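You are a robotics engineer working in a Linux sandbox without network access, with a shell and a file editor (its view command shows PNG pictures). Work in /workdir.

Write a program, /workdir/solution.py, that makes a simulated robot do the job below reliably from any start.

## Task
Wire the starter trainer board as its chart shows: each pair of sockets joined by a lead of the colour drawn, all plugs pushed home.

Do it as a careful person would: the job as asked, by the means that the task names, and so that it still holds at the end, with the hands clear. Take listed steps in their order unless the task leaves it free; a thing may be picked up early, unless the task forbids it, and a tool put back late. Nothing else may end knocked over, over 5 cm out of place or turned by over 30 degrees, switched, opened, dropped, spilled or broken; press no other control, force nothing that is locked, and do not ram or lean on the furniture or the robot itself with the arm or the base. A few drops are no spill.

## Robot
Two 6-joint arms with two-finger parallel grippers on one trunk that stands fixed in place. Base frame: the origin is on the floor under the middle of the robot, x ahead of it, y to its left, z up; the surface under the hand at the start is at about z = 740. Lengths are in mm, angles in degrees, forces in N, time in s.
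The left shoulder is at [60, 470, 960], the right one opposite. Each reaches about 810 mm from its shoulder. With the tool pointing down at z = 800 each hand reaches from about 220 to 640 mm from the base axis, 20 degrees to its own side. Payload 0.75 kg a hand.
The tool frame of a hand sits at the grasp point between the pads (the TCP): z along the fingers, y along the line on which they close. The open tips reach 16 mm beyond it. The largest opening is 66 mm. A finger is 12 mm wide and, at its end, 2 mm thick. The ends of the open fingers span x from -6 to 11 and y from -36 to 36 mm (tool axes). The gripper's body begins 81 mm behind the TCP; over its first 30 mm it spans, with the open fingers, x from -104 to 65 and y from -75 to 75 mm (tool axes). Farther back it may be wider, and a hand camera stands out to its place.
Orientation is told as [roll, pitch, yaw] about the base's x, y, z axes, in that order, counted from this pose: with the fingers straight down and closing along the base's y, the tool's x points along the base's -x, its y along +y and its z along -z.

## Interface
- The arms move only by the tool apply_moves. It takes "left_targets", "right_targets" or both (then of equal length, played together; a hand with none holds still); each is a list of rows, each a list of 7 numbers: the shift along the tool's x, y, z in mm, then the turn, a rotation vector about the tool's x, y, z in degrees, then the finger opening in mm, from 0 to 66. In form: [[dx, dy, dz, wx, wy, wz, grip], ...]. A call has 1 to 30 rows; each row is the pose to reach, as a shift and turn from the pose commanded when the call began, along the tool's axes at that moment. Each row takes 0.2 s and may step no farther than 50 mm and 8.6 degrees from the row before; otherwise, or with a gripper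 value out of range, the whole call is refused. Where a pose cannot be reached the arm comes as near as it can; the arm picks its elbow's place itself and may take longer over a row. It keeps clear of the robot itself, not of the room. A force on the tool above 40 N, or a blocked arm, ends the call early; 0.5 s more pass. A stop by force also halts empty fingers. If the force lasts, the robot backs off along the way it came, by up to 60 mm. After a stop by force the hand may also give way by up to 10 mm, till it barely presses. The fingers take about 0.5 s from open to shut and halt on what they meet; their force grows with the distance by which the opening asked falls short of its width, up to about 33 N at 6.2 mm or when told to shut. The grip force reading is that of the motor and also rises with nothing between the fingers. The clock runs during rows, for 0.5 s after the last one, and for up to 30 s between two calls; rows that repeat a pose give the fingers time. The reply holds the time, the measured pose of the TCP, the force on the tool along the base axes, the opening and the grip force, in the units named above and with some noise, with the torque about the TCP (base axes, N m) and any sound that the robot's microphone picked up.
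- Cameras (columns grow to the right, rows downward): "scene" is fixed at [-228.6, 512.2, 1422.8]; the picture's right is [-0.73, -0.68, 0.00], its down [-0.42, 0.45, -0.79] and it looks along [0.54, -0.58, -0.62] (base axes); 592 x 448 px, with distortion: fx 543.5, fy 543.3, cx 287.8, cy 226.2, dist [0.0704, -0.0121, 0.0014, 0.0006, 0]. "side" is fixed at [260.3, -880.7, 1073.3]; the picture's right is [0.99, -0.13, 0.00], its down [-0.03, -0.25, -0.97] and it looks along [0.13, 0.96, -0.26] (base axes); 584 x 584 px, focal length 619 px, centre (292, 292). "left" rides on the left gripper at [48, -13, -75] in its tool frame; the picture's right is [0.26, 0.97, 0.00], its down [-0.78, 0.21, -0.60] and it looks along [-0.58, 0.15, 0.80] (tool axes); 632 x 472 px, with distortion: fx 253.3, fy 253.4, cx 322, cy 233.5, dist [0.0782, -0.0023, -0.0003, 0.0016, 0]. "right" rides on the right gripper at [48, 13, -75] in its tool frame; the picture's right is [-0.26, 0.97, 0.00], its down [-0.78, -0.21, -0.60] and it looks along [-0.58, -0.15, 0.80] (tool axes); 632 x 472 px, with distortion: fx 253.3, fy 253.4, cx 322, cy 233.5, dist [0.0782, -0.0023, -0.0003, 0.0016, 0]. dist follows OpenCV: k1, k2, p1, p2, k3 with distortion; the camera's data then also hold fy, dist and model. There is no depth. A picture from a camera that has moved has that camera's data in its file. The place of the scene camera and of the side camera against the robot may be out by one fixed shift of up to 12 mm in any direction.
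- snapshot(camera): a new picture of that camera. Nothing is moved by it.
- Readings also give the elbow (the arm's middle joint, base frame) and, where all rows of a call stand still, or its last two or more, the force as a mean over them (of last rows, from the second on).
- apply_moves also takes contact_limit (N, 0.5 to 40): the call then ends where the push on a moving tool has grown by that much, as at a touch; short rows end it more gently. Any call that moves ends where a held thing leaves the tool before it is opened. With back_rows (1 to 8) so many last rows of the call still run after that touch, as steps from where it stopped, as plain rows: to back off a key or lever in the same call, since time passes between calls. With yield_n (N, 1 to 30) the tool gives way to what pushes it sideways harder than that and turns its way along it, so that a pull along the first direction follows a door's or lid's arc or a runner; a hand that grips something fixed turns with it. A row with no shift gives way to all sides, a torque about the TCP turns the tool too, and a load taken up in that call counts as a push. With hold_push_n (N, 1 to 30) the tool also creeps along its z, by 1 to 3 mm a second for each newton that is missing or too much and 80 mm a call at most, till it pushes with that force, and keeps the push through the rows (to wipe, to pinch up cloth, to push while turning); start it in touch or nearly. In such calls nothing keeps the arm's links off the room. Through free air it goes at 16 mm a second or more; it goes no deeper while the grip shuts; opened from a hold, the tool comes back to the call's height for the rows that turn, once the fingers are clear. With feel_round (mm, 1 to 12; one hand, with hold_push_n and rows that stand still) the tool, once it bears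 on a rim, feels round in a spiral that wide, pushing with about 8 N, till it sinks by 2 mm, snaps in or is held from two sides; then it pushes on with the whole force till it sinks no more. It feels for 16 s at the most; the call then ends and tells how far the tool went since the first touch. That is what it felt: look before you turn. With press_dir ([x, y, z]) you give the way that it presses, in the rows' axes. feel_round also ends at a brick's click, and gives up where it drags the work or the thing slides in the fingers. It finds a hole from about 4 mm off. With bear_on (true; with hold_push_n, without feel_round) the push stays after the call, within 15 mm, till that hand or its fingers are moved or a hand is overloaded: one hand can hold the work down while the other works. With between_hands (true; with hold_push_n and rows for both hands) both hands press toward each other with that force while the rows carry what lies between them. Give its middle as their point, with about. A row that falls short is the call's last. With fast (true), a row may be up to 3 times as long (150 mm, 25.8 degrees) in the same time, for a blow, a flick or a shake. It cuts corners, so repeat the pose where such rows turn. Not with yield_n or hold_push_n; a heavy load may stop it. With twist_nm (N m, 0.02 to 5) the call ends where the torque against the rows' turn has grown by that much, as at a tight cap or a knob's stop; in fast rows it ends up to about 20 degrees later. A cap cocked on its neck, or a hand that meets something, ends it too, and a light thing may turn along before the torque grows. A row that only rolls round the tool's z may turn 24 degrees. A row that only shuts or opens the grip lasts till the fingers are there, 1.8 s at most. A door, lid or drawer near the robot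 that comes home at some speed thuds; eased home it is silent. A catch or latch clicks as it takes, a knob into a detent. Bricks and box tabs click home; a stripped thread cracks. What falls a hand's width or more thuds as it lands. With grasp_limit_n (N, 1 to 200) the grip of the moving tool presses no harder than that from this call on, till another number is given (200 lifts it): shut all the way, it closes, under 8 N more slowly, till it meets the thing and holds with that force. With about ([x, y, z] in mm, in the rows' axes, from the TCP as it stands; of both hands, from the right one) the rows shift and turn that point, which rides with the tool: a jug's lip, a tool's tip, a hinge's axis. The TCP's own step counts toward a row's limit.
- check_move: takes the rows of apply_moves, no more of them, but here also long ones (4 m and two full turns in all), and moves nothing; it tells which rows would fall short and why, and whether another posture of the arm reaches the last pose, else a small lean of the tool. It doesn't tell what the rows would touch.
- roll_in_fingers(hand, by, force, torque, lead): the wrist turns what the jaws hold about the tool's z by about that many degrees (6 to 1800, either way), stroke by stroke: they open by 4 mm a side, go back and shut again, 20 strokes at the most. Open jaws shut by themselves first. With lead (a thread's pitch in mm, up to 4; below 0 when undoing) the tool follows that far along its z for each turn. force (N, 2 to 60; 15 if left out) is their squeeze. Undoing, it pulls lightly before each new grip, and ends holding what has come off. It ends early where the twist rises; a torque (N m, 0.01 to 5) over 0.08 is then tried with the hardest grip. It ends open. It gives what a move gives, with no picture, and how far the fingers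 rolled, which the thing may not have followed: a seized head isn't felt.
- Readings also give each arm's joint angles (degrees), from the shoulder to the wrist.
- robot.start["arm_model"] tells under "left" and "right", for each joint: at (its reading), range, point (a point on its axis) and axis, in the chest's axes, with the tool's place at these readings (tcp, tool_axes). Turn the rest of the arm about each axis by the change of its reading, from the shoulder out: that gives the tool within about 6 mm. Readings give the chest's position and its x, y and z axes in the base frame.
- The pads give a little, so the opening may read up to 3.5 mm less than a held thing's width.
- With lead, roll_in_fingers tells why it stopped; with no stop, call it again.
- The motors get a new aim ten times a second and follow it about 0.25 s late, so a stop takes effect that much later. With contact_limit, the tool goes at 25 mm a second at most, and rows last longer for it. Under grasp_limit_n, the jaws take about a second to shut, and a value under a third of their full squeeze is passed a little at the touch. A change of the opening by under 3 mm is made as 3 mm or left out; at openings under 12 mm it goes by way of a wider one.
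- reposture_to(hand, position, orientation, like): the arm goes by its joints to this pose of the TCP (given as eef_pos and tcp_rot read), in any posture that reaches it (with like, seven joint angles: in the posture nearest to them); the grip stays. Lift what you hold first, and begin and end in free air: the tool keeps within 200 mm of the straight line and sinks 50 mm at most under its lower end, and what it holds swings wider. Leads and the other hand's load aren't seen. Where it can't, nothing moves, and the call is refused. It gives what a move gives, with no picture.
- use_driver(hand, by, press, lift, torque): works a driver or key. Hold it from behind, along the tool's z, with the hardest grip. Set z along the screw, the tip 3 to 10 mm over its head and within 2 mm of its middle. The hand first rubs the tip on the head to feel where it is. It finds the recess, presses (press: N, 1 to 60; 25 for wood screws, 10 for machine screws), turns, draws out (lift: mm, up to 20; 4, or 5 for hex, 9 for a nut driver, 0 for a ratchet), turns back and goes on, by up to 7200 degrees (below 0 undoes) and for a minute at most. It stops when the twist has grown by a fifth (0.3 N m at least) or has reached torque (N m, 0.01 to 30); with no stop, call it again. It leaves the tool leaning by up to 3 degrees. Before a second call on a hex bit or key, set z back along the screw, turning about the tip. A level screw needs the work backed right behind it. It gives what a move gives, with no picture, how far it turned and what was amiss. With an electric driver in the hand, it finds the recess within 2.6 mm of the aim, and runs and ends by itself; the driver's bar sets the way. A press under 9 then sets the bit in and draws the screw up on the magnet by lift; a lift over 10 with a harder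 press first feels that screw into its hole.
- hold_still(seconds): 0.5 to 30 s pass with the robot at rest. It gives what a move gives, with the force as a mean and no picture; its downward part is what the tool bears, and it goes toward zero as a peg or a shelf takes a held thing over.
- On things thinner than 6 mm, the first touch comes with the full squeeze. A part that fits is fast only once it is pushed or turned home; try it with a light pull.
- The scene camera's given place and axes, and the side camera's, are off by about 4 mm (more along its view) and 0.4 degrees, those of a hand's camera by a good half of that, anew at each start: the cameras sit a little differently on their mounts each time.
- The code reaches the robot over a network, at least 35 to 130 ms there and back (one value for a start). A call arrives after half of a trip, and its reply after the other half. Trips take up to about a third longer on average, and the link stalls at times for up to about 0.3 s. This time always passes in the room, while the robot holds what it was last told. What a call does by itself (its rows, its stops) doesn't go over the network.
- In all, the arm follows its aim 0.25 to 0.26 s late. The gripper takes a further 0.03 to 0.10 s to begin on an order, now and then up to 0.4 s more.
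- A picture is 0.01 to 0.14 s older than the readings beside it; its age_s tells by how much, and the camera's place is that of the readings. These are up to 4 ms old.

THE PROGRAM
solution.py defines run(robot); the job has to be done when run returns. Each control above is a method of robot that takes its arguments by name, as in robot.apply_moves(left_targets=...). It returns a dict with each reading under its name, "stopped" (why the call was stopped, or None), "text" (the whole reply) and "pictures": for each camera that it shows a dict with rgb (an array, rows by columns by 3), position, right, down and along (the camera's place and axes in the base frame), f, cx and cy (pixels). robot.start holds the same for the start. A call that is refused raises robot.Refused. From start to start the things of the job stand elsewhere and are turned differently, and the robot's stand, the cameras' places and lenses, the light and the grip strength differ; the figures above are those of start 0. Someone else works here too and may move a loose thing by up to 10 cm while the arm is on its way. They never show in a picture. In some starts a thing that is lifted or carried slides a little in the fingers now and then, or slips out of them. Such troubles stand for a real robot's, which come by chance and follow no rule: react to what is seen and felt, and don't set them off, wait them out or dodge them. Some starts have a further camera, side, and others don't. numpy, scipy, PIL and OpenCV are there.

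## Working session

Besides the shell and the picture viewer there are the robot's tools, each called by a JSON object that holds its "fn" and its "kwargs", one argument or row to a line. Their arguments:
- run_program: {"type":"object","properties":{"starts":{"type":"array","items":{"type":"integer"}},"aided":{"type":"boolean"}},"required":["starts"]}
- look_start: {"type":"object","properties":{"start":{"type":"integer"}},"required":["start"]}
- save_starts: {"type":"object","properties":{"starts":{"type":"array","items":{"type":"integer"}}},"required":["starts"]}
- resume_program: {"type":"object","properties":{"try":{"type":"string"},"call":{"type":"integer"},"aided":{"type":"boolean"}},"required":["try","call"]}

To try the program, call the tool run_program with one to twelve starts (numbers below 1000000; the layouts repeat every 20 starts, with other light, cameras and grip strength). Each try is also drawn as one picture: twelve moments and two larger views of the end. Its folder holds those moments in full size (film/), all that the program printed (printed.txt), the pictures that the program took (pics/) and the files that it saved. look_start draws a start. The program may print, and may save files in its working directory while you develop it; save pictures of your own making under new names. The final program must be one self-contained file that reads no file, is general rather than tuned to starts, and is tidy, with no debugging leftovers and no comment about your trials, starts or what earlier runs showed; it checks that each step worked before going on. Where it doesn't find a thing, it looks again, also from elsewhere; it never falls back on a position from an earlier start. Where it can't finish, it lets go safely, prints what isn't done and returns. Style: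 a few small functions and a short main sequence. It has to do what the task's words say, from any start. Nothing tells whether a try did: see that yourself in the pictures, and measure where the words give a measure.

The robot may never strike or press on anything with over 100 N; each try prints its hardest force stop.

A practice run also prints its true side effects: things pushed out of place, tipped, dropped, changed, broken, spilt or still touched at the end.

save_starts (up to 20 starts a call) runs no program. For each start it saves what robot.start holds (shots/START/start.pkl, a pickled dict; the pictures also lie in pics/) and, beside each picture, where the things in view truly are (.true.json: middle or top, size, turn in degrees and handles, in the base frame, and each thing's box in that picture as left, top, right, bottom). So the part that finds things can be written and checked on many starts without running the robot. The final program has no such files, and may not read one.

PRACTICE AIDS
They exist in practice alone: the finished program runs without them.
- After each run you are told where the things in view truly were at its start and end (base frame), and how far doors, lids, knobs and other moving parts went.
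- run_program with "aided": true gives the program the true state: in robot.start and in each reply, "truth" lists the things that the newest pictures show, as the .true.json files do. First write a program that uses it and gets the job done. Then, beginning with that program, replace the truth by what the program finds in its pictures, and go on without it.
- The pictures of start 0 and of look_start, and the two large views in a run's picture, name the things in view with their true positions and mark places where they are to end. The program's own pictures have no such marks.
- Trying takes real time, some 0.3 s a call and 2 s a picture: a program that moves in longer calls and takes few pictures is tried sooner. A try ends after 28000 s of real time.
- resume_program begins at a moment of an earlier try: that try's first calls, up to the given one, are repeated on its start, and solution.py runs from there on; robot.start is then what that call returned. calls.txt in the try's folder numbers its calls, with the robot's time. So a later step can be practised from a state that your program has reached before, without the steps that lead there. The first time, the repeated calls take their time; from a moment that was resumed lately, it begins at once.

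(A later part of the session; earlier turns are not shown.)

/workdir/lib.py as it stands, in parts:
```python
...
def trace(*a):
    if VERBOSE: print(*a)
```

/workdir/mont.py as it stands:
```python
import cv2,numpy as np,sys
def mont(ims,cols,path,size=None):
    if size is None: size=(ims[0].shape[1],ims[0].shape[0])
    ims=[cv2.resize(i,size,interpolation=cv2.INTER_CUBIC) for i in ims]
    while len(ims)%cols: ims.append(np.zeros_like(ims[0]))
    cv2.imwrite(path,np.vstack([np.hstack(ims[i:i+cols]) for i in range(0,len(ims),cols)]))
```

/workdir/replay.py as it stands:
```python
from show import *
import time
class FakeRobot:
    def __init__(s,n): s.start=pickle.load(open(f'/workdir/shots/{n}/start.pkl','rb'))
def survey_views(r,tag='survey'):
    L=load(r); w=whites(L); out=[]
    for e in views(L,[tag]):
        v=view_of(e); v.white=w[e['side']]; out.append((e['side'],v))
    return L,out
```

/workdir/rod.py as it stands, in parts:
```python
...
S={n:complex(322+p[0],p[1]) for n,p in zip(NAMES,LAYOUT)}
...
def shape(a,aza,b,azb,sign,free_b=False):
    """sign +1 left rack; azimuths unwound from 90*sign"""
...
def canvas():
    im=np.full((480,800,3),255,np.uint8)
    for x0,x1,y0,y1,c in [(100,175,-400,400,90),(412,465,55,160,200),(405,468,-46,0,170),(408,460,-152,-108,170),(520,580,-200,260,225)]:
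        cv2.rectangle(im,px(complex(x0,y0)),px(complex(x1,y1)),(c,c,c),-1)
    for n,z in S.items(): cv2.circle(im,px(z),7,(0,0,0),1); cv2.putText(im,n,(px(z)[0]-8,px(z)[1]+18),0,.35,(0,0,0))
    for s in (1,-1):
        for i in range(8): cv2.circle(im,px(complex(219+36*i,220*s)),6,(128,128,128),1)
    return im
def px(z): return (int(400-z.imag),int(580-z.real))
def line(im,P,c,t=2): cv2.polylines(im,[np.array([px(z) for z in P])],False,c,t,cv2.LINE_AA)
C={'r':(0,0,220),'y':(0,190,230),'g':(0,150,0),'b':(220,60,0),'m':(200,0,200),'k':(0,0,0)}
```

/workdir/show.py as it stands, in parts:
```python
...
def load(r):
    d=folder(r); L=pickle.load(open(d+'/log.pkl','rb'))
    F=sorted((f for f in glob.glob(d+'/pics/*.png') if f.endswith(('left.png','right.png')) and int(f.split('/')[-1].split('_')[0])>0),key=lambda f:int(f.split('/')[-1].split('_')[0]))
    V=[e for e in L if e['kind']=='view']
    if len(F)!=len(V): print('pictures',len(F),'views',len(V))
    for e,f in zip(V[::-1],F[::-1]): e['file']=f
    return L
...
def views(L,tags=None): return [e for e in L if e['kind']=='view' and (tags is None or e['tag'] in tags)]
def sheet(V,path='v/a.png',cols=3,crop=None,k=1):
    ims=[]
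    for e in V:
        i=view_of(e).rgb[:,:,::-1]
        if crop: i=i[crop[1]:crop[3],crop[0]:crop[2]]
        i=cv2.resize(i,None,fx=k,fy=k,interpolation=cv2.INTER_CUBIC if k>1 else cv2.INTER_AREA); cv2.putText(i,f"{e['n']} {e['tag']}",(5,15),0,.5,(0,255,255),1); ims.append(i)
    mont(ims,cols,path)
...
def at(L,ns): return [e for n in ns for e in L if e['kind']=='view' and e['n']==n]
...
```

```bash
cd /workdir; ls runs/015_start10 runs/015_start10/film; cat mock.py; cat rod.py | head -60
```

```text
runs/015_start10:
calls.txt
film
film.png
log.pkl
pics
printed.txt
solution.py
trace.txt

runs/015_start10/film:
00_0s.png
01_25s.png
02_69s.png
03_93s.png
04_134s.png
05_170s.png
06_242s.png
07_302s.png
08_417s.png
09_516s.png
10_674s.png
11_741s.png
"""smoke test: python mock.py RUN  (ideal arms, pictures replayed from that run by nearest camera pose, in order)"""
import sys,os,json,runpy,io,contextlib
from replay import *
class Mock:
    class Refused(Exception): pass
    def __init__(s,r):
        s.start=FakeRobot(int(r.split('_')[1])).start; s.t=0; s.arms={k:Arm(s,k) for k in ('left','right')}
        s.aim={k:a.aim for k,a in s.arms.items()}; s.w={k:66. for k in s.arms}; s.pics=[]; s.k=0
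        for e in views(load(r)):
            j=json.load(open(e['file'][:-4]+'.json')); s.pics.append((e['side'],e['file'],j.get('camera',j)))
    def reply(s,text=''):
        out=dict(time_s=s.t,stopped=None,text=text,pictures={})
        for k,a in s.arms.items():
            q=np.zeros(7); q[a.JOINTS]=a.q; p,R=s.true(k)
            out.update({k+'_eef_pos':p-a.bias,k+'_tcp_rot':Rotation.from_matrix(R@hand_axes(180,0).T).as_euler('xyz',degrees=True),k+'_width':s.w[k],k+'_force':[0,0,0],k+'_gripper_force':0,k+'_joint angles':q})
        return out
    def true(s,k): return s.arms[k].chain(s.arms[k].q)[:2]
    def apply_moves(s,**kw):
        text=''
        for k,a in s.arms.items():
            rows=kw.get(k+'_targets')
            if rows is None: continue
            assert 1<=len(rows)<=30; p0,R0=s.aim[k]; last=(p0,R0)
            for r in rows:
                r=np.array(r); pose=(p0+R0@r[:3],R0@turn(r[3:6])); assert 0<=r[6]<=66
                assert length(pose[0]-last[0])<=50 and length(turn_of(pose[1]@last[1].T))<=8.6; last=pose
                a.q=a.joints_for(pose,a.q,a.chain); s.t+=.2
            s.aim[k]=last; s.w[k]=max(r[6],10.5); a.q=a.q-[0,.4,0,0,0,0]; s.t+=.5
            if last[0][2]<800 and r[6]==0 and abs(last[0][1])<180: text='heard: snap'
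        return s.reply(text)
    def check_move(s,**kw): return s.reply('all fine')
    def reposture_to(s,**kw): return s.reply()
    def hold_still(s,**kw): return s.reply()
    def snapshot(s,camera):
        out=s.reply()
        if camera in s.arms:
            a=s.arms[camera]; p,R=s.true(camera); pos=p+R@a.mount_p; along=(R@a.mount_R)[:,2]
            d=[length(pos-j['position'])+100*length(along-j['along'])+abs(i-s.k)*.3 if side==camera else 1e9 for i,(side,f,j) in enumerate(s.pics)]
            s.k=int(np.argmin(d)); side,f,j=s.pics[s.k]
            out['pictures']={camera:dict(j,rgb=cv2.imread(f)[:,:,::-1].copy())}
        else: out['pictures']={camera:s.start['pictures'][camera]}
        return out
if __name__=='__main__':
    m=Mock(sys.argv[1]); os.makedirs('/tmp/mock',exist_ok=True); os.chdir('/tmp/mock')
    runpy.run_path('/workdir/solution.py')['run'](m); print('ended',m.t)
import numpy as np, cv2
from lib import LAYOUT, NAMES
S={n:complex(322+p[0],p[1]) for n,p in zip(NAMES,LAYOUT)}
N=40; LEN=375.; BOOT=18; ds=LEN/N
def rest(sign):
    s=(np.arange(N+1))*ds; k=(np.abs(s-LEN/2)<30).astype(float); return -sign*np.pi*k/k.sum()   # from near plug A to far plug B
def shape(a,aza,b,azb,sign,free_b=False):
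    """sign +1 left rack; azimuths unwound from 90*sign"""
    k0=rest(sign); t0=np.radians(aza); t1=np.radians(azb)+k0.sum()
    th=t0+np.cumsum(k0+(t1-t0-k0.sum())/(N+1))[:-1]; th=np.r_[th,t1]
    D=np.eye(N+1)-np.eye(N+1,k=-1); c=k0.copy(); c[0]+=t0
    w=np.r_[np.full(N,ds),BOOT]
    for it in range(60):
        end=a+BOOT*np.exp(1j*t0)+(w*np.exp(1j*th)).sum()-b
        J=1j*w*np.exp(1j*th); g=min(.0005*1.25**it,.3)
        rows=[D,g*J.real[None],g*J.imag[None]]; r=[D@th-c,[g*end.real],[g*end.imag]]
        if not free_b: rows.append(np.eye(N+1)[-1:]*30); r.append([30*(th[-1]-t1)])
        step=np.linalg.lstsq(np.vstack(rows),-np.concatenate(r),rcond=None)[0]
        th+=step*min(.6,.3/np.abs(step).max())
    P=a+np.r_[0,BOOT*np.exp(1j*t0)+np.r_[0,np.cumsum(w*np.exp(1j*th))]]
    return P,((D@th-c)**2).sum()*N,np.degrees(th[-1]-k0.sum())
def canvas():
    im=np.full((480,800,3),255,np.uint8)
    for x0,x1,y0,y1,c in [(100,175,-400,400,90),(412,465,55,160,200),(405,468,-46,0,170),(408,460,-152,-108,170),(520,580,-200,260,225)]:
        cv2.rectangle(im,px(complex(x0,y0)),px(complex(x1,y1)),(c,c,c),-1)
    for n,z in S.items(): cv2.circle(im,px(z),7,(0,0,0),1); cv2.putText(im,n,(px(z)[0]-8,px(z)[1]+18),0,.35,(0,0,0))
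    for s in (1,-1):
        for i in range(8): cv2.circle(im,px(complex(219+36*i,220*s)),6,(128,128,128),1)
    return im
def px(z): return (int(400-z.imag),int(580-z.real))
def line(im,P,c,t=2): cv2.polylines(im,[np.array([px(z) for z in P])],False,c,t,cv2.LINE_AA)
C={'r':(0,0,220),'y':(0,190,230),'g':(0,150,0),'b':(220,60,0),'m':(200,0,200),'k':(0,0,0)}
```

```bash
cd /workdir; python - <<'E'
from show import *
W=[]
for r,lo,hi in (('15_10',234,256),('15_14',242,262),('15_17',258,281)):
    L=load(r); V=[e for e in views(L) if lo<=e['n']<=hi]; print([(e['n'],e['tag']) for e in V]); W+=V[-4:-1]
sheet(W,'v/a.png',3)
E
```

```text
[(234, 'run'), (238, 'take'), (241, 'take'), (246, 'check_held'), (250, 'run'), (254, 'run')]
[(243, 'plug_in'), (246, 'take'), (249, 'take'), (254, 'check_held'), (257, 'run'), (261, 'run')]
[(259, 'plug_in'), (262, 'take'), (265, 'take'), (272, 'check_held'), (275, 'run'), (279, 'run')]
```

View /workdir/v/a.png

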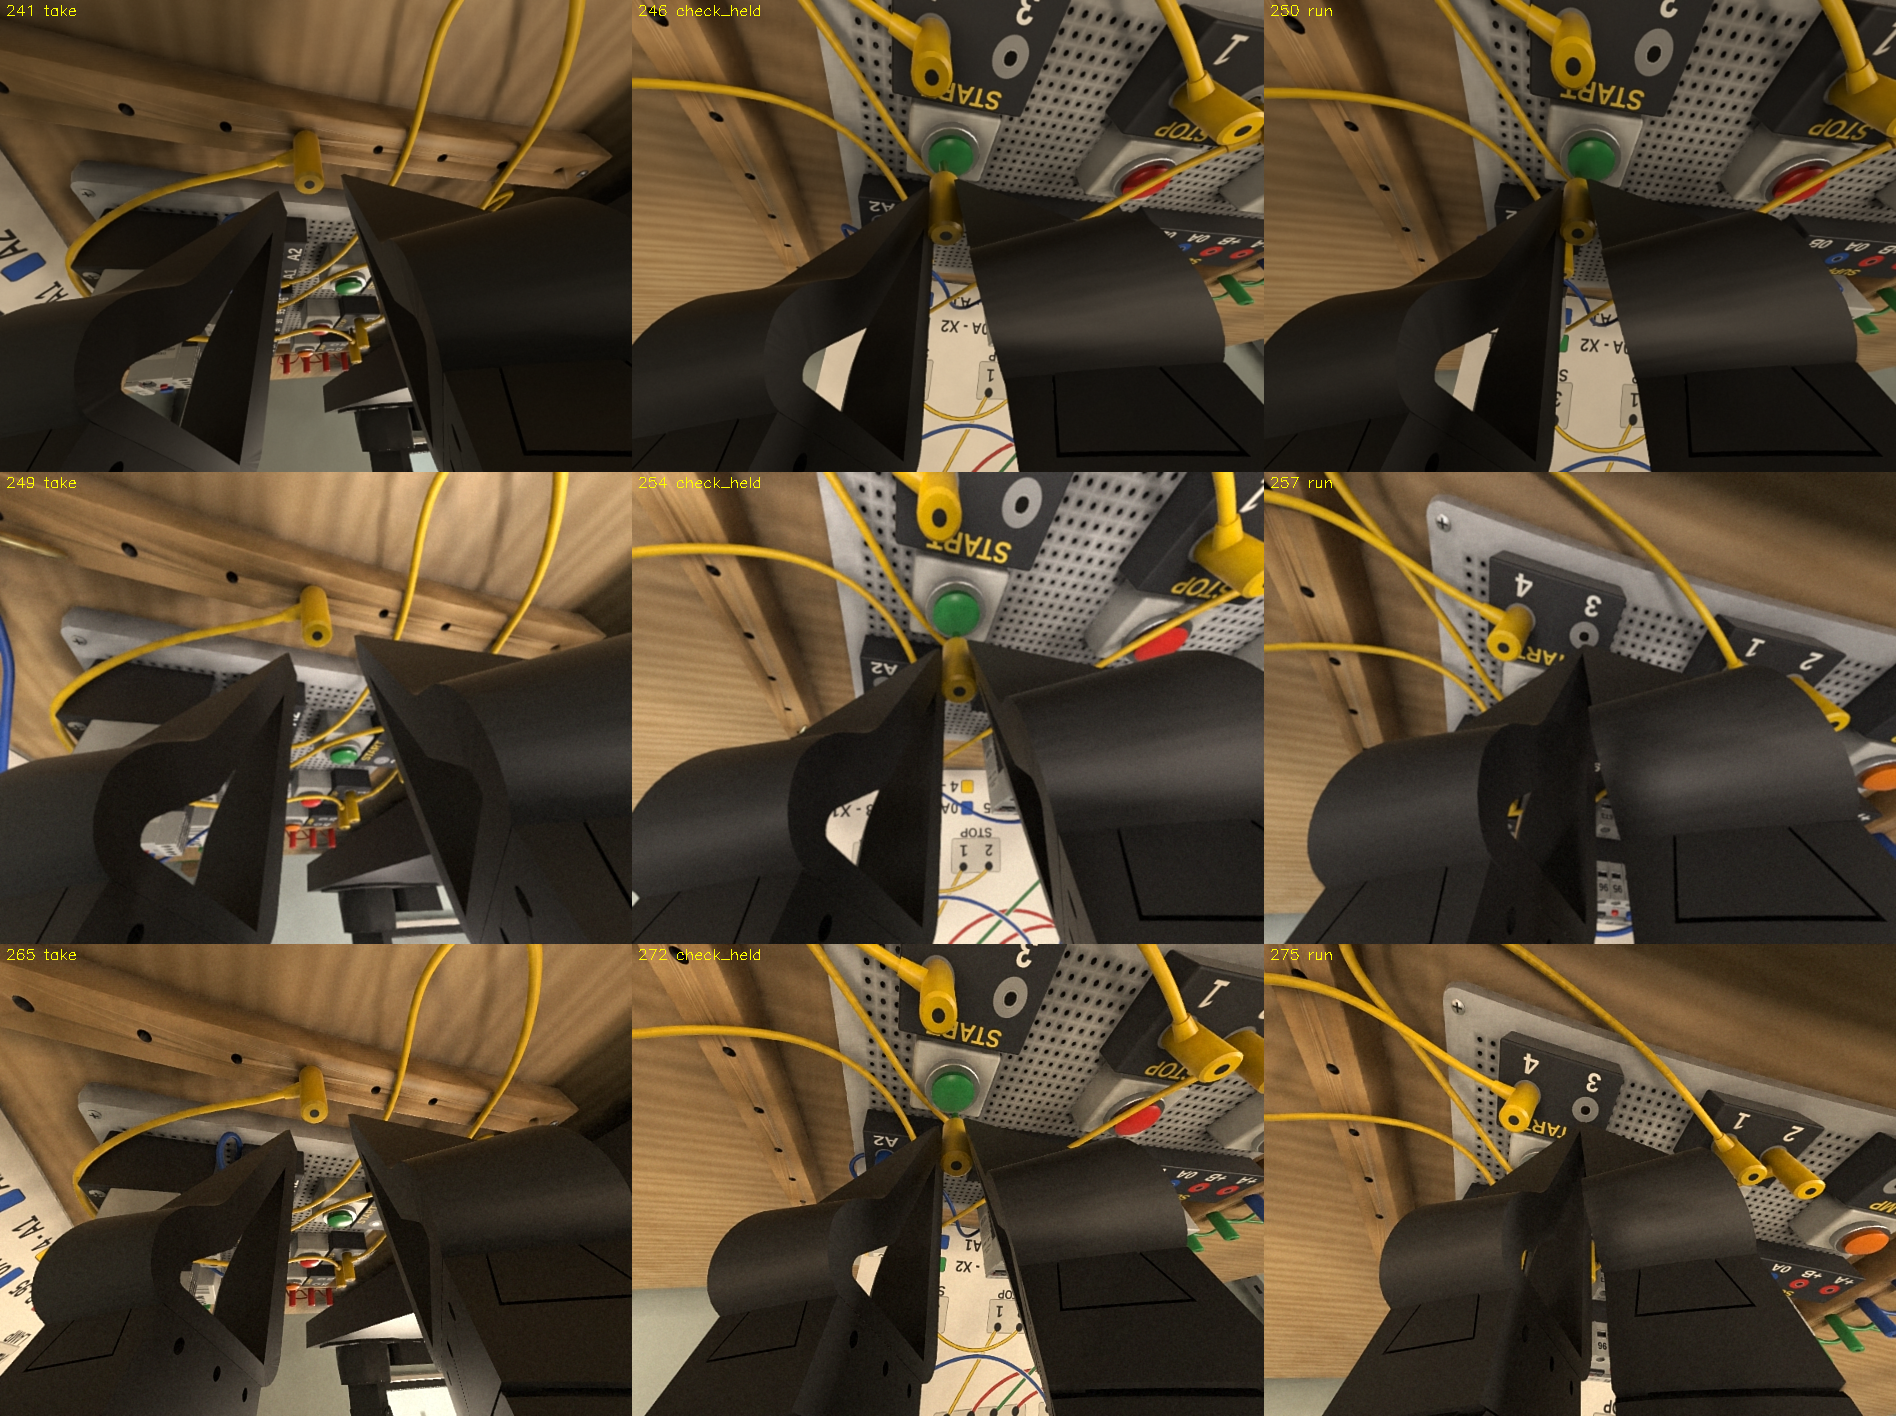

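```bash
cd /workdir; python - <<'E'
from show import *
W=[]
for r,ns in (('15_10',(254,)),('15_14',(261,)),('15_17',(279,))):
    L=load(r); W+=at(L,ns)
for r in ('15_7','15_12','15_13'):
    L=load(r); V=views(L,['run']); W+=[V[3]]
sheet(W,'v/a.png',3)
E
```

```text
(no output)
```

View /workdir/v/a.png

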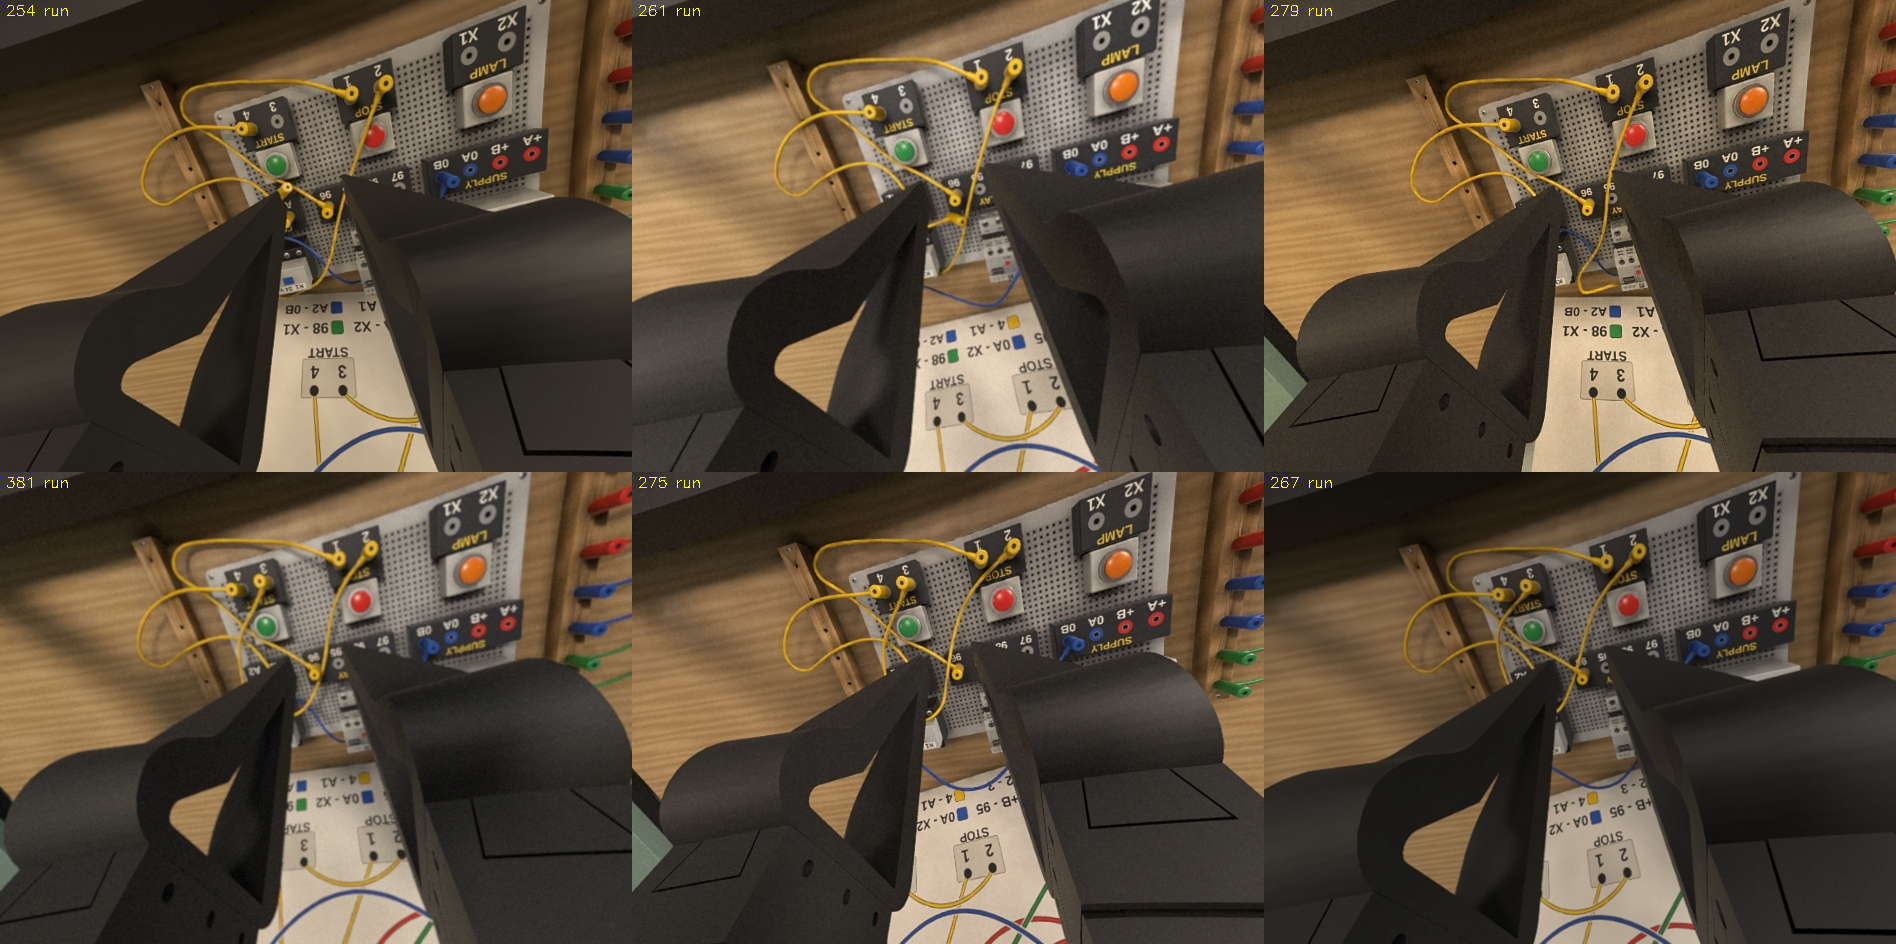

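```bash
cd /workdir; cat > plan_t.py <<'E'
from rod import *
from mont import mont
def rack(sign,i): return complex(219+36*i,220*sign)
def draw_plan(plan):
    ims=[]; done=[]
    for (sign,lane,first,s1,a1,s2,a2),col in plan:
        im=canvas()
        for P,c,ends in done:
            line(im,P,C[c],1)
            for z in ends: cv2.circle(im,px(z),6,C[c],-1)
        A,B=rack(sign,2*lane),rack(sign,2*lane+1); o=90*sign
        st=[A,o,B,o]
        for k,(s,a) in zip((first,1-first),((s1,a1),(s2,a2))):
            z0,a0=st[2*k],st[2*k+1]
            for t in (.33,.66,1):
                cur=list(st); cur[2*k]=z0+(S[s]-z0)*t; cur[2*k+1]=a0+(a-a0)*t
                P,E,_=shape(*cur,sign)
                line(im,P,C[col] if t==1 and k!=first else (C['m'] if k==first else C['k']),2 if t==1 else 1)
            st=cur
        cv2.putText(im,f'{s1}:{a1} {s2}:{a2} lane{lane} first{first} E{E:.1f}',(10,20),0,.6,(0,0,0))
        done.append((P,col,(S[s1],S[s2]))); ims.append(im[:, 0:800])
    return ims
if __name__=='__main__':
    p1=[((-1,0,0,'2',-130,'3',-50),'y'),((-1,1,0,'1',-50,'96',-110),'y'),((-1,2,0,'4',-100,'A1',-150),'y')]
    p2=[((-1,0,1,'3',-130,'2',-130),'y'),((-1,1,0,'1',-60,'96',-130),'y'),((-1,2,0,'4',-100,'A1',-150),'y')]
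    p3=[((-1,0,0,'1',-120,'96',-135),'y'),((-1,1,0,'4',-105,'A1',-160),'y'),((-1,2,1,'3',-55,'2',-130),'y')]
    mont([cv2.resize(i,None,fx=.75,fy=.75,interpolation=cv2.INTER_AREA) for p in (p1,p2,p3) for i in draw_plan(p)],3,'v/a.png')
E
python plan_t.py
```

```text
(no output)
```

View /workdir/v/a.png

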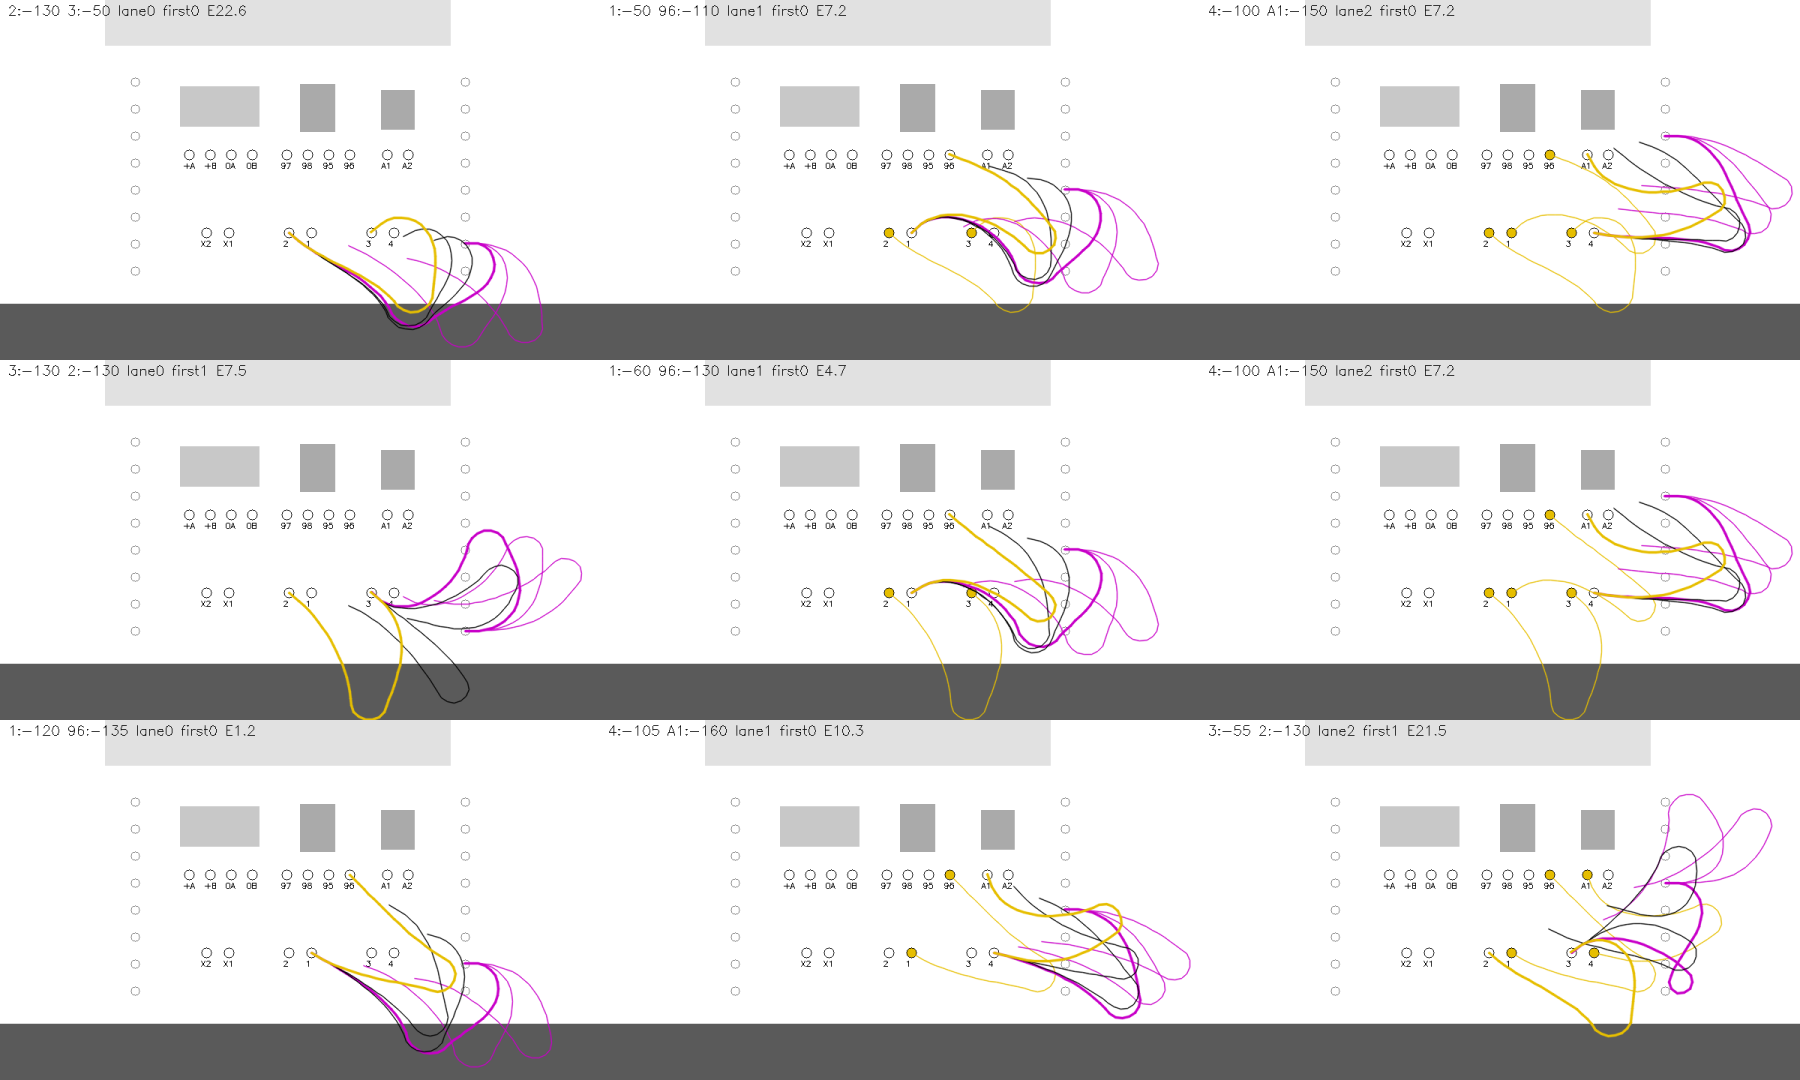

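```bash
cd /workdir; python - <<'E'
from plan_t import *
p1=[((-1,2,0,'3',-125,'2',-60),'y')]
p2=[((-1,2,0,'3',-115,'2',-65),'y')]
p3=[((-1,2,1,'2',-60,'3',-60),'y')]
p4=[((-1,2,1,'2',-65,'3',-120),'y')]
p5=[((-1,0,0,'3',-120,'2',-60),'y')]
p6=[((-1,3,1,'0B',-25,'A2',-20),'b')]
pl=[((1,0,0,'97',185,'+A',130),'r'),((1,1,0,'95',200,'+B',225),'r'),((1,2,0,'X2',70,'0A',120),'b'),((1,3,0,'X1',30,'98',60),'g')]
mont([cv2.resize(i,None,fx=.6,fy=.6,interpolation=cv2.INTER_AREA) for p in (p1,p2,p3,p4,p5,p6,pl) for i in draw_plan(p)],4,'v/a.png')
E
```

```text
(no output)
```

View /workdir/v/a.png

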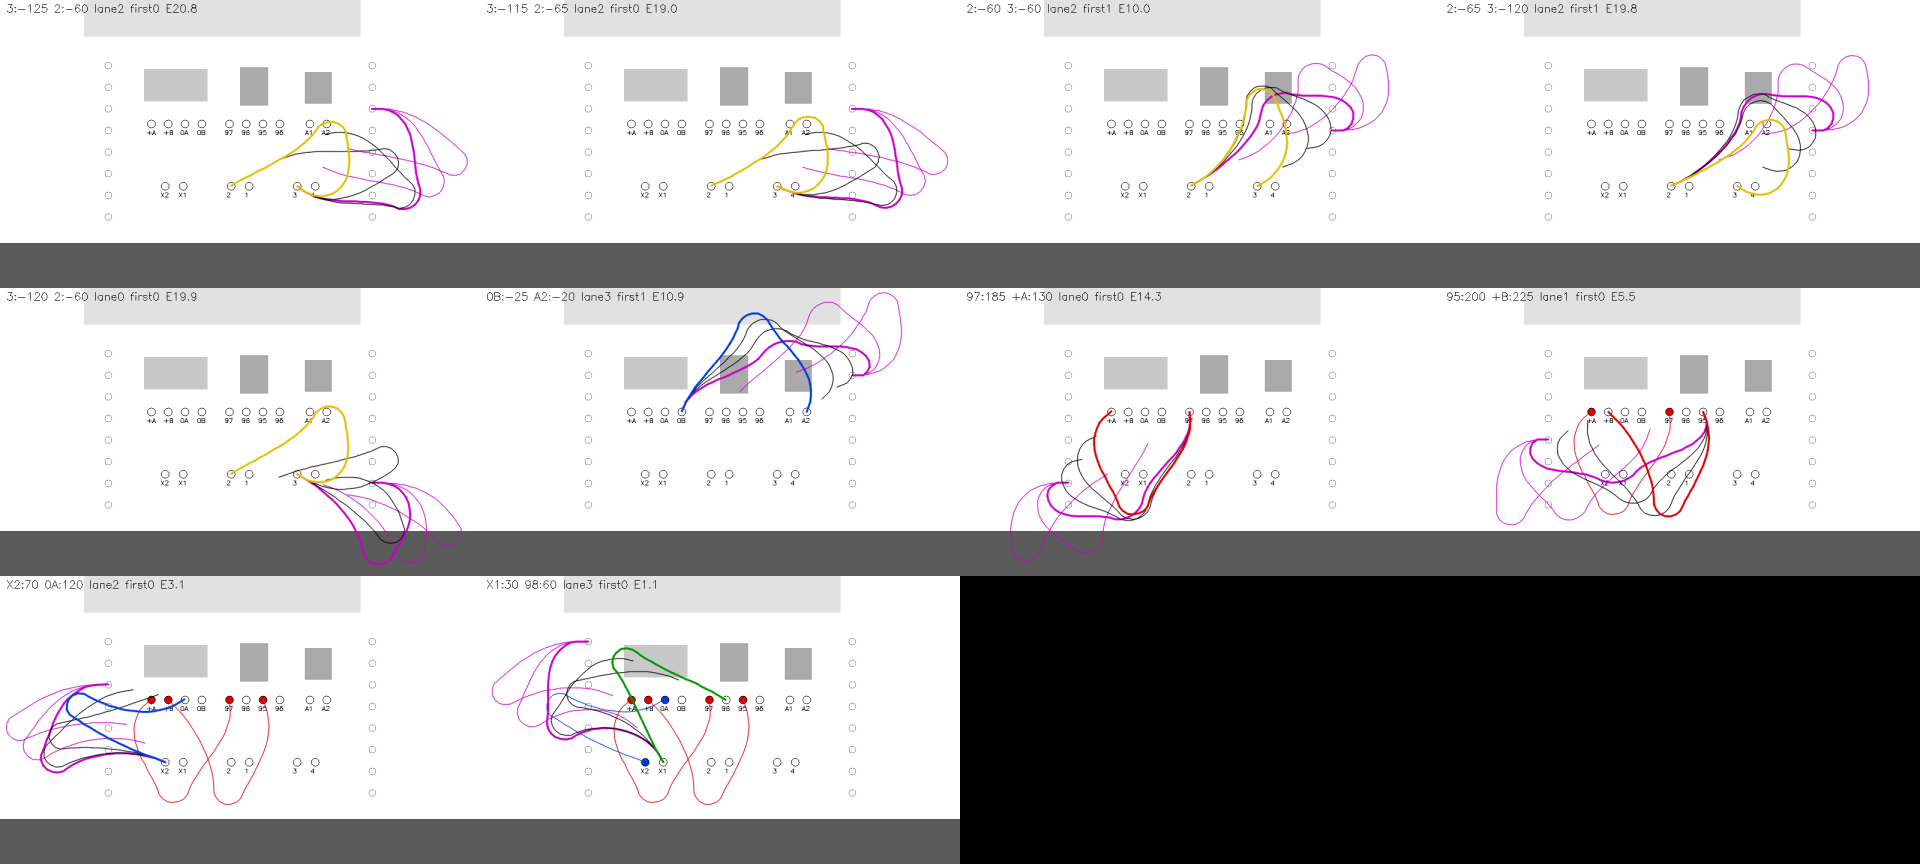

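```bash
cd /workdir; python - <<'E'
import re,glob,collections
T=collections.defaultdict(list)
for f in sorted(glob.glob('runs/015_*/trace.txt')):
    cur=None
    for l in open(f):
        m=re.search(r'==== (\S+)',l)
        if m: cur=[0,'',None]; T[m[1]].append(cur)
        elif cur:
            if ' hop ' in l: cur[0]+=1
            if ' push ' in l and l.strip().endswith('True') and not cur[1]: cur[1]=re.search(r't(\d+)',l.split('push')[1])[1]
            if 'settled' in l: cur[2]=l.split('settled ')[1].split()[0]
            if 'TROUBLE' in l: cur[1]+='T'
            if 'NO SNAP' in l: cur[1]+='X'
for k,v in T.items(): print(k.ljust(3),' '.join(f'{a}/{b}/{c}'.ljust(11) for a,b,c in v))
E
ls -d runs/015_*; grep -A22 "==== 4 " runs/015_start7/trace.txt | cut -c1-230
```

```text
1   1/18/-45    1/16/-45    1/18/-45    1/18/-45    1/18/-45    1/18/-45    1/23/-45    1/16/-45    0/T/None    1/20/-45   
96  1/23/-45    1/16/-45    1/16/-45    1/16/-45    2/18/-45    1/23/-45    1/18/-45    1/20/-45    1/18/-45    1/20/-45   
4   1/20/45     2/18/45     1/16/45     1/16/45     1/16/45     5/20/45     1/16/45     1/16/45     2/16/45     5/16/45    
A1  1/18/-45    1/18/-45    1/18/-45    1/18/-45    1/18/-45    1/18/-45    1/20/-45    1/18/-45    1/20/-45    1/18/-45   
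0B  1/T/90      1/20/90     2/20/90     1/20/60     1/16/60     1/16/60     1/18/60     2/16/60     1/16/60     1/16/60    
A2  1/16/-45    1/20/90     1/18/90     1/20/90     0/T/None    1/20/90     1/18/90     2/16/-45    2/18/90     3/26/-45   
2   1/T/45      1/23/45     1/23/45     1/18/45     1/18/45     5/18/45     3/18/45     2/18/45     1/16/45     2/16/45    
3   0/T/90      1/20/90     1/23/90     1/23/90     0/T/90      2/16/90     1/20/90     0/T/90      1/18/90     5/18/90    
97  1/18/-45    1/X/-45     1/16/-45    1/20/-45    1/20/-45    1/16/-45    1/20/-45    1/16/-45    1/18/-45    1/20/-45   
+A  1/18/-90    1/16/-90    1/16/-90    1/16/-90    1/16/-90    1/16/-90    1/18/-90    1/16/-90    1/16/-90    1/18/-90   
95  1/18/-45    1/20/-45    2/20/-45    2/23/-45    1/23/-45    1/18/-45    1/18/-45    1/18/-45    1/16/-45    1/18/-45   
+B  1/20/-120   1/23/-120   1/18/-120   1/23/-120   1/23/-120   1/18/-120   1/26/-120   1/18/-120   1/18/-120   1/18/-120  
X2  1/20/45     1/18/45     1/18/45     1/20/45     1/18/45     1/20/45     1/X/45      1/16/45     1/20/45     1/16/45    
0A  1/16/-45    1/16/-45    1/16/-45    1/16/-45    1/16/-45    1/18/-45    1/16/-45    1/16/-45    1/16/-45    1/18/-45   
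X1  1/20/45     1/16/45     1/18/45     1/16/45     1/18/45     1/16/45     1/18/45     1/16/45     1/16/45     1/18/45    
98  2/26/45     1/18/45     1/23/45     1/18/45     2/16/45     1/16/45     1/20/45     1/20/45     3/16/45     1/18/45    
runs/015_start10
runs/015_start11
runs/015_start12
runs/015_start13
runs/015_start14
runs/015_start15
runs/015_start16
runs/015_start17
runs/015_start18
runs/015_start7
[102 162s] ==== 4 right yellow
[104 165s] locate [ 285.42 -222.7   792.05] [-0.02  0.03  1.  ] foot [0.09 0.38 0.07] boot -93 score 0.56 seen 0.58
[107 168s] locate [ 283.99 -222.52  791.91] [-0.   -0.01  1.  ] foot [-1.98  1.85 -0.09] boot -90 score 0.46 seen 0.56
[108 170s] settled 45 (0, array([-0.15,  0.41, -0.84]))
[109 172s] closed 10.6 [-0.01  0.2  -1.03]
[112 177s] held 10.3 [-0.58  0.79 -1.13] tip [13.38  0.64 42.71] [ 1.69  0.64 -0.72] score 0.38
[118 184s] hop 0 ring [[-0.25  1.45  0.  ]] (3, array([-0.16,  0.02, -0.55])) touch [ 1.38 -0.72  0.61] pushed [ 1.61 -0.41  0.51]
[120 185s] held 10.3 [-0.94  0.89 -1.33] tip [18.48  1.51 40.36] [ 5.09  0.87 -2.34] score 0.38
[127 193s] hop 1 ring [[0.42 1.19 0.  ]] (4, array([-0.51, -0.2 , -1.81])) touch [-0.22 -0.15  0.4 ] pushed [-0.07  0.38  0.31]
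[129 194s] held 10.3 [-0.81  1.14 -1.16] tip [12.57  0.8  42.85] [-5.9  -0.72  2.49] score 0.40
[132 197s] hop 2 ring [[0.7 1.2 0. ]] (0, array([0.14, 0.29, 0.94])) touch [-0.34 -2.26  0.68] pushed [ 3.12  0.02 -0.16]
[134 199s] held 10.3 [-1.78  0.81 -1.82] tip [17.46  0.58 39.96] [ 4.89 -0.22 -2.89] score 0.37
[139 205s] hop 3 ring [[0.14 1.16 0.  ]] (2, array([-0.12, -0.19, -2.37])) touch [1.49 2.17 0.82] pushed [2.66 2.87 0.68]
[141 206s] held 10.3 [-1.9   0.83 -1.88] tip [17.31  0.71 39.92] [-0.15  0.13 -0.05] score 0.30
[144 209s] hop 4 ring [[0.45 1.44 0.  ]] (0, array([-0.34, -0.2 ,  0.41])) touch [-1.27  0.33 -0.43] pushed [-2.42 -0.61 -5.55]
[145 211s] push t12 [ -1.44  -0.37 -10.67] [-5.2, -1.4, 14.0] 33.7 False
[146 214s] push t16 [ -1.01  -0.73 -14.91] [6.7, 18.7, 1.1] 33.6 True
[147 216s] push t18 [ -0.81  -0.48 -15.2 ] [6.3, 16.5, 5.7] 33.4 True
[147 216s] SNAP
[152 221s] ==== A1 right yellow
[154 224s] locate [ 321.96 -222.79  792.03] [-0.02 -0.01  1.  ] foot [0.56 1.64 0.04] boot -141 score 0.58 seen 0.59
[157 227s] locate [ 321.16 -223.35  791.99] [-0. -0.  1.] foot [-0.83  0.75 -0.01] boot -138 score 0.50 seen 0.55
[159 230s] settled -45 (1, array([-0.18,  0.78,  0.28]))
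```

```bash
cd /workdir; grep -B12 "NO SNAP" runs/015_start11/trace.txt runs/015_start16/trace.txt -h | cut -c1-200; echo; grep -B13 TROUBLE runs/015_start10/trace.txt | head -30 | cut -c1-220; echo;  grep -B4 TROUBLE runs/015_start14/trace.txt | head -5 | cut -c1-220
```

```text
[271 408s] locate [218.58 220.29 792.07] [-0.03  0.    1.  ] foot [1.48 0.2  0.08] boot 93 score 0.69 seen 0.60
[274 412s] locate [218.03 220.14 792.04] [ 0.01 -0.02  1.  ] foot [-0.2   0.66  0.05] boot 90 score 0.58 seen 0.62
[276 415s] settled -45 (1, array([0.63, 0.42, 0.58]))
[277 416s] closed 10.5 [0.72 0.31 0.58]
[280 424s] held 10.5 [-0.93 -0.15  0.54] tip [11.79 -0.26 44.75] [ 0.57 -0.26 -0.47] score 0.40
[291 435s] hop 0 ring [[-0.62 -0.14  0.  ]] (7, array([ 0.41,  0.59, -4.53])) touch [-0.02  0.67 -2.22] pushed [-1.25  1.44 -6.09]
[292 436s] push t12 [-1.16  1.11 -8.8 ] [-5.6, 7.0, 15.2] 33.2 False
[293 439s] push t16 [ -0.44   0.84 -11.18] [-2.5, 4.7, 15.9] 32.7 False
[294 442s] push t18 [ -0.44   0.88 -12.48] [-2.1, 5.7, 17.1] 32.9 False
[295 444s] push t20 [ -0.83   0.93 -13.78] [-1.1, 3.9, 18.4] 32.7 False
[296 447s] push t23 [ -1.24   1.33 -14.96] [-1.9, 5.0, 20.3] 33.1 False
[297 450s] push t26 [ -1.31   1.34 -16.51] [-0.7, 2.4, 21.4] 32.7 False
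[297 450s] NO SNAP
--
[395 583s] locate [357.98 218.36 792.02] [-0.05 -0.02  1.  ] foot [1.36 0.82 0.06] boot 93 score 0.82 seen 0.56
[398 586s] locate [357.76 218.6  791.52] [-0.06 -0.    1.  ] foot [ 1.65  0.71 -0.42] boot 93 score 0.68 seen 0.63
[402 590s] settled 45 (3, array([-0.36,  0.06, -0.3 ]))
[403 592s] closed 10.5 [ 0.06  0.19 -0.31]
[406 597s] held 10.5 [-0.73  0.17 -0.61] tip [11.74 -1.17 43.65] [-0.06 -1.17 -0.49] score 0.47
[410 602s] hop 0 ring [[-0.1 -0.3  0. ]] (1, array([-0.13, -0.  , -0.5 ])) touch [ 0.34 -0.   -1.39] pushed [-0.83  0.84 -4.85]
[411 603s] push t12 [-1.53  1.59 -9.44] [-2.8, 1.9, 10.6] 26.9 False
[412 606s] push t16 [ -1.27   1.66 -11.18] [8.9, -14.0, 5.5] 26.6 False
[413 609s] push t18 [ -1.11   1.92 -11.96] [7.0, -11.9, 9.8] 26.9 False
[414 611s] push t20 [ -1.15   2.02 -12.86] [6.1, -12.3, 12.9] 27.5 False
[415 614s] push t23 [ -1.15   2.37 -14.4 ] [6.7, -13.3, 13.6] 26.8 False
[416 616s] push t26 [ -1.45   2.37 -16.4 ] [7.2, -13.3, 16.8] 26.9 False
[416 616s] NO SNAP

[151 228s] ==== 0B right blue
[153 231s] locate [ 477.86 -211.84  792.09] [-0.05  0.01  1.  ] foot [ 1.35 -0.19  0.13] boot -93 score 0.83 seen 0.57
[156 235s] locate [ 479.36 -212.46  791.94] [-0.03 -0.    1.  ] foot [ 2.28 -0.35 -0.04] boot -90 score 0.71 seen 0.63
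[158 238s] settled 90 (1, array([0.39, 0.36, 0.66]))
[159 239s] closed 10.5 [0.58 0.1  0.65]
[162 246s] held 10.5 [-0.76 -0.72 -0.72] tip [13.67 -0.44 42.96] [ 1.03 -0.44 -1.93] score 0.58
[173 257s] hop 0 ring [[0.6  0.38 0.  ]] (7, array([-0.88, -1.57, -4.97])) touch [-0.34 -0.84 -2.5 ] pushed [-0.18 -1.86 -6.36]
[174 259s] push t12 [-0.39 -1.39 -8.38] [-4.9, -7.8, 15.8] 33.0 False
[175 261s] push t16 [  0.12  -1.9  -10.4 ] [13.2, 24.8, 9.1] 33.5 False
[176 264s] push t18 [ -0.    -1.62 -12.39] [12.5, 25.1, 9.8] 32.8 False
[177 266s] push t20 [  0.3   -1.63 -14.13] [10.7, 19.5, 10.0] 33.0 False
[178 269s] push t23 [  0.34  -1.73 -15.63] [6.1, 12.0, 10.9] 33.3 False
[179 272s] !! apply_moves ['heard: snap', 'stopped in row 10 (right hand): the force on the tool passed its limit at 40 N (the readings are from after the stop); the commanded pose is now the measured one']
[180 272s] TROUBLE stopped in row 10 (right hand): the force on the tool passed its limit at 40 N (the readings are from after the stop); the commanded pose is now the measured one
--
[203 314s] push t16 [ -0.82   0.13 -17.23] [-6.4, -7.3, 23.4] 33.0 True
[204 316s] push t18 [ -0.72  -0.   -18.37] [-6.5, -4.8, 26.2] 33.6 True
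[204 316s] SNAP
[212 329s] ==== 2 right yellow
[214 333s] locate [ 405.02 -211.95  792.07] [-0.03  0.    1.  ] foot [-0.08 -0.1   0.08] boot -90 score 0.57 seen 0.57
[217 335s] locate [ 406.66 -211.19  792.12] [0.02 0.02 1.  ] foot [-0.03  0.28  0.13] boot -87 score 0.49 seen 0.56
[219 338s] settled 45 (1, array([ 0.02, -0.02, -3.96]))
[220 339s] closed 10.5 [ 0.32  0.09 -3.85]
[223 346s] held 10.5 [-0.96 -0.61 -4.21] tip [11.11 -0.37 40.17] [-0.32 -0.37 -0.41] score 0.55
[229 353s] hop 0 ring [[ 0.14 -0.28  0.  ]] (3, array([-0.11, -0.24, -2.82])) touch [ 0.31 -0.79 -2.98] pushed [-0.38 -2.38 -7.4 ]
[230 354s] push t12 [ 0.47 -1.19 -8.44] [3.4, 6.4, 22.5] 33.0 False
[231 357s] push t16 [  0.26  -0.55 -10.06] [-1.7, -6.5, 18.6] 33.2 False
[232 359s] !! apply_moves ["right hand out of reach, approached as far as the arm can: row 7 (row 7: the arm would meet the robot's body; short by 4.0 mm and 2.0 degrees)"]
[233 360s] TROUBLE a pose is out of reach
[236 363s] ==== 3 right yellow

[204 287s] ==== A2 right blue
[206 291s] locate [ 436.45 -223.3   792.02] [-0.03 -0.    1.  ] foot [ 3.3  -3.17  0.03] boot -15 score 0.82 seen 0.49
[209 293s] locate [ 436.24 -224.25  791.19] [ 0.06 -0.14  0.99] foot [ 0.35 -0.16 -0.47] boot -18 score 0.60 seen 0.58
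[210 295s] !! apply_moves ['stopped in row 5 (right hand): the force on the tool passed its limit at 40 N (the readings are from after the stop); the commanded pose is now the measured one']
[211 296s] TROUBLE stopped in row 5 (right hand): the force on the tool passed its limit at 40 N (the readings are from after the stop); the commanded pose is now the measured one
```

```bash
cd /workdir; python - <<'E'
from show import *
L=load('15_14')
t=[e for e in L if e['kind']=='trace' and e['args'] and e['args'][0]=='TROUBLE'][0]; n=t['n']
W=[e for e in views(L) if n-8<=e['n']<=n+2]
for e in L:
    if e['kind']=='move' and n-4<=e['n']<=n: print(e['n'],e['pose'][0],e['force'],e['q'],e['aims'][-1])
sheet(W,'v/a.png',3)
E
```

```text
208 [ 432.27 -220.18  821.47] [2.1, -0.4, 4.3] [ 28.16  24.52 105.65  19.46  39.29 -58.72] [ 27.92  25.36 105.35  18.56  39.56 -58.36]
211 [ 432.47 -219.06  798.33] [1.0, 0.4, 4.4] [ 24.    29.16 105.09  35.49  40.81 -74.43] [ 23.29  30.9  104.19  34.73  40.65 -74.52]
```

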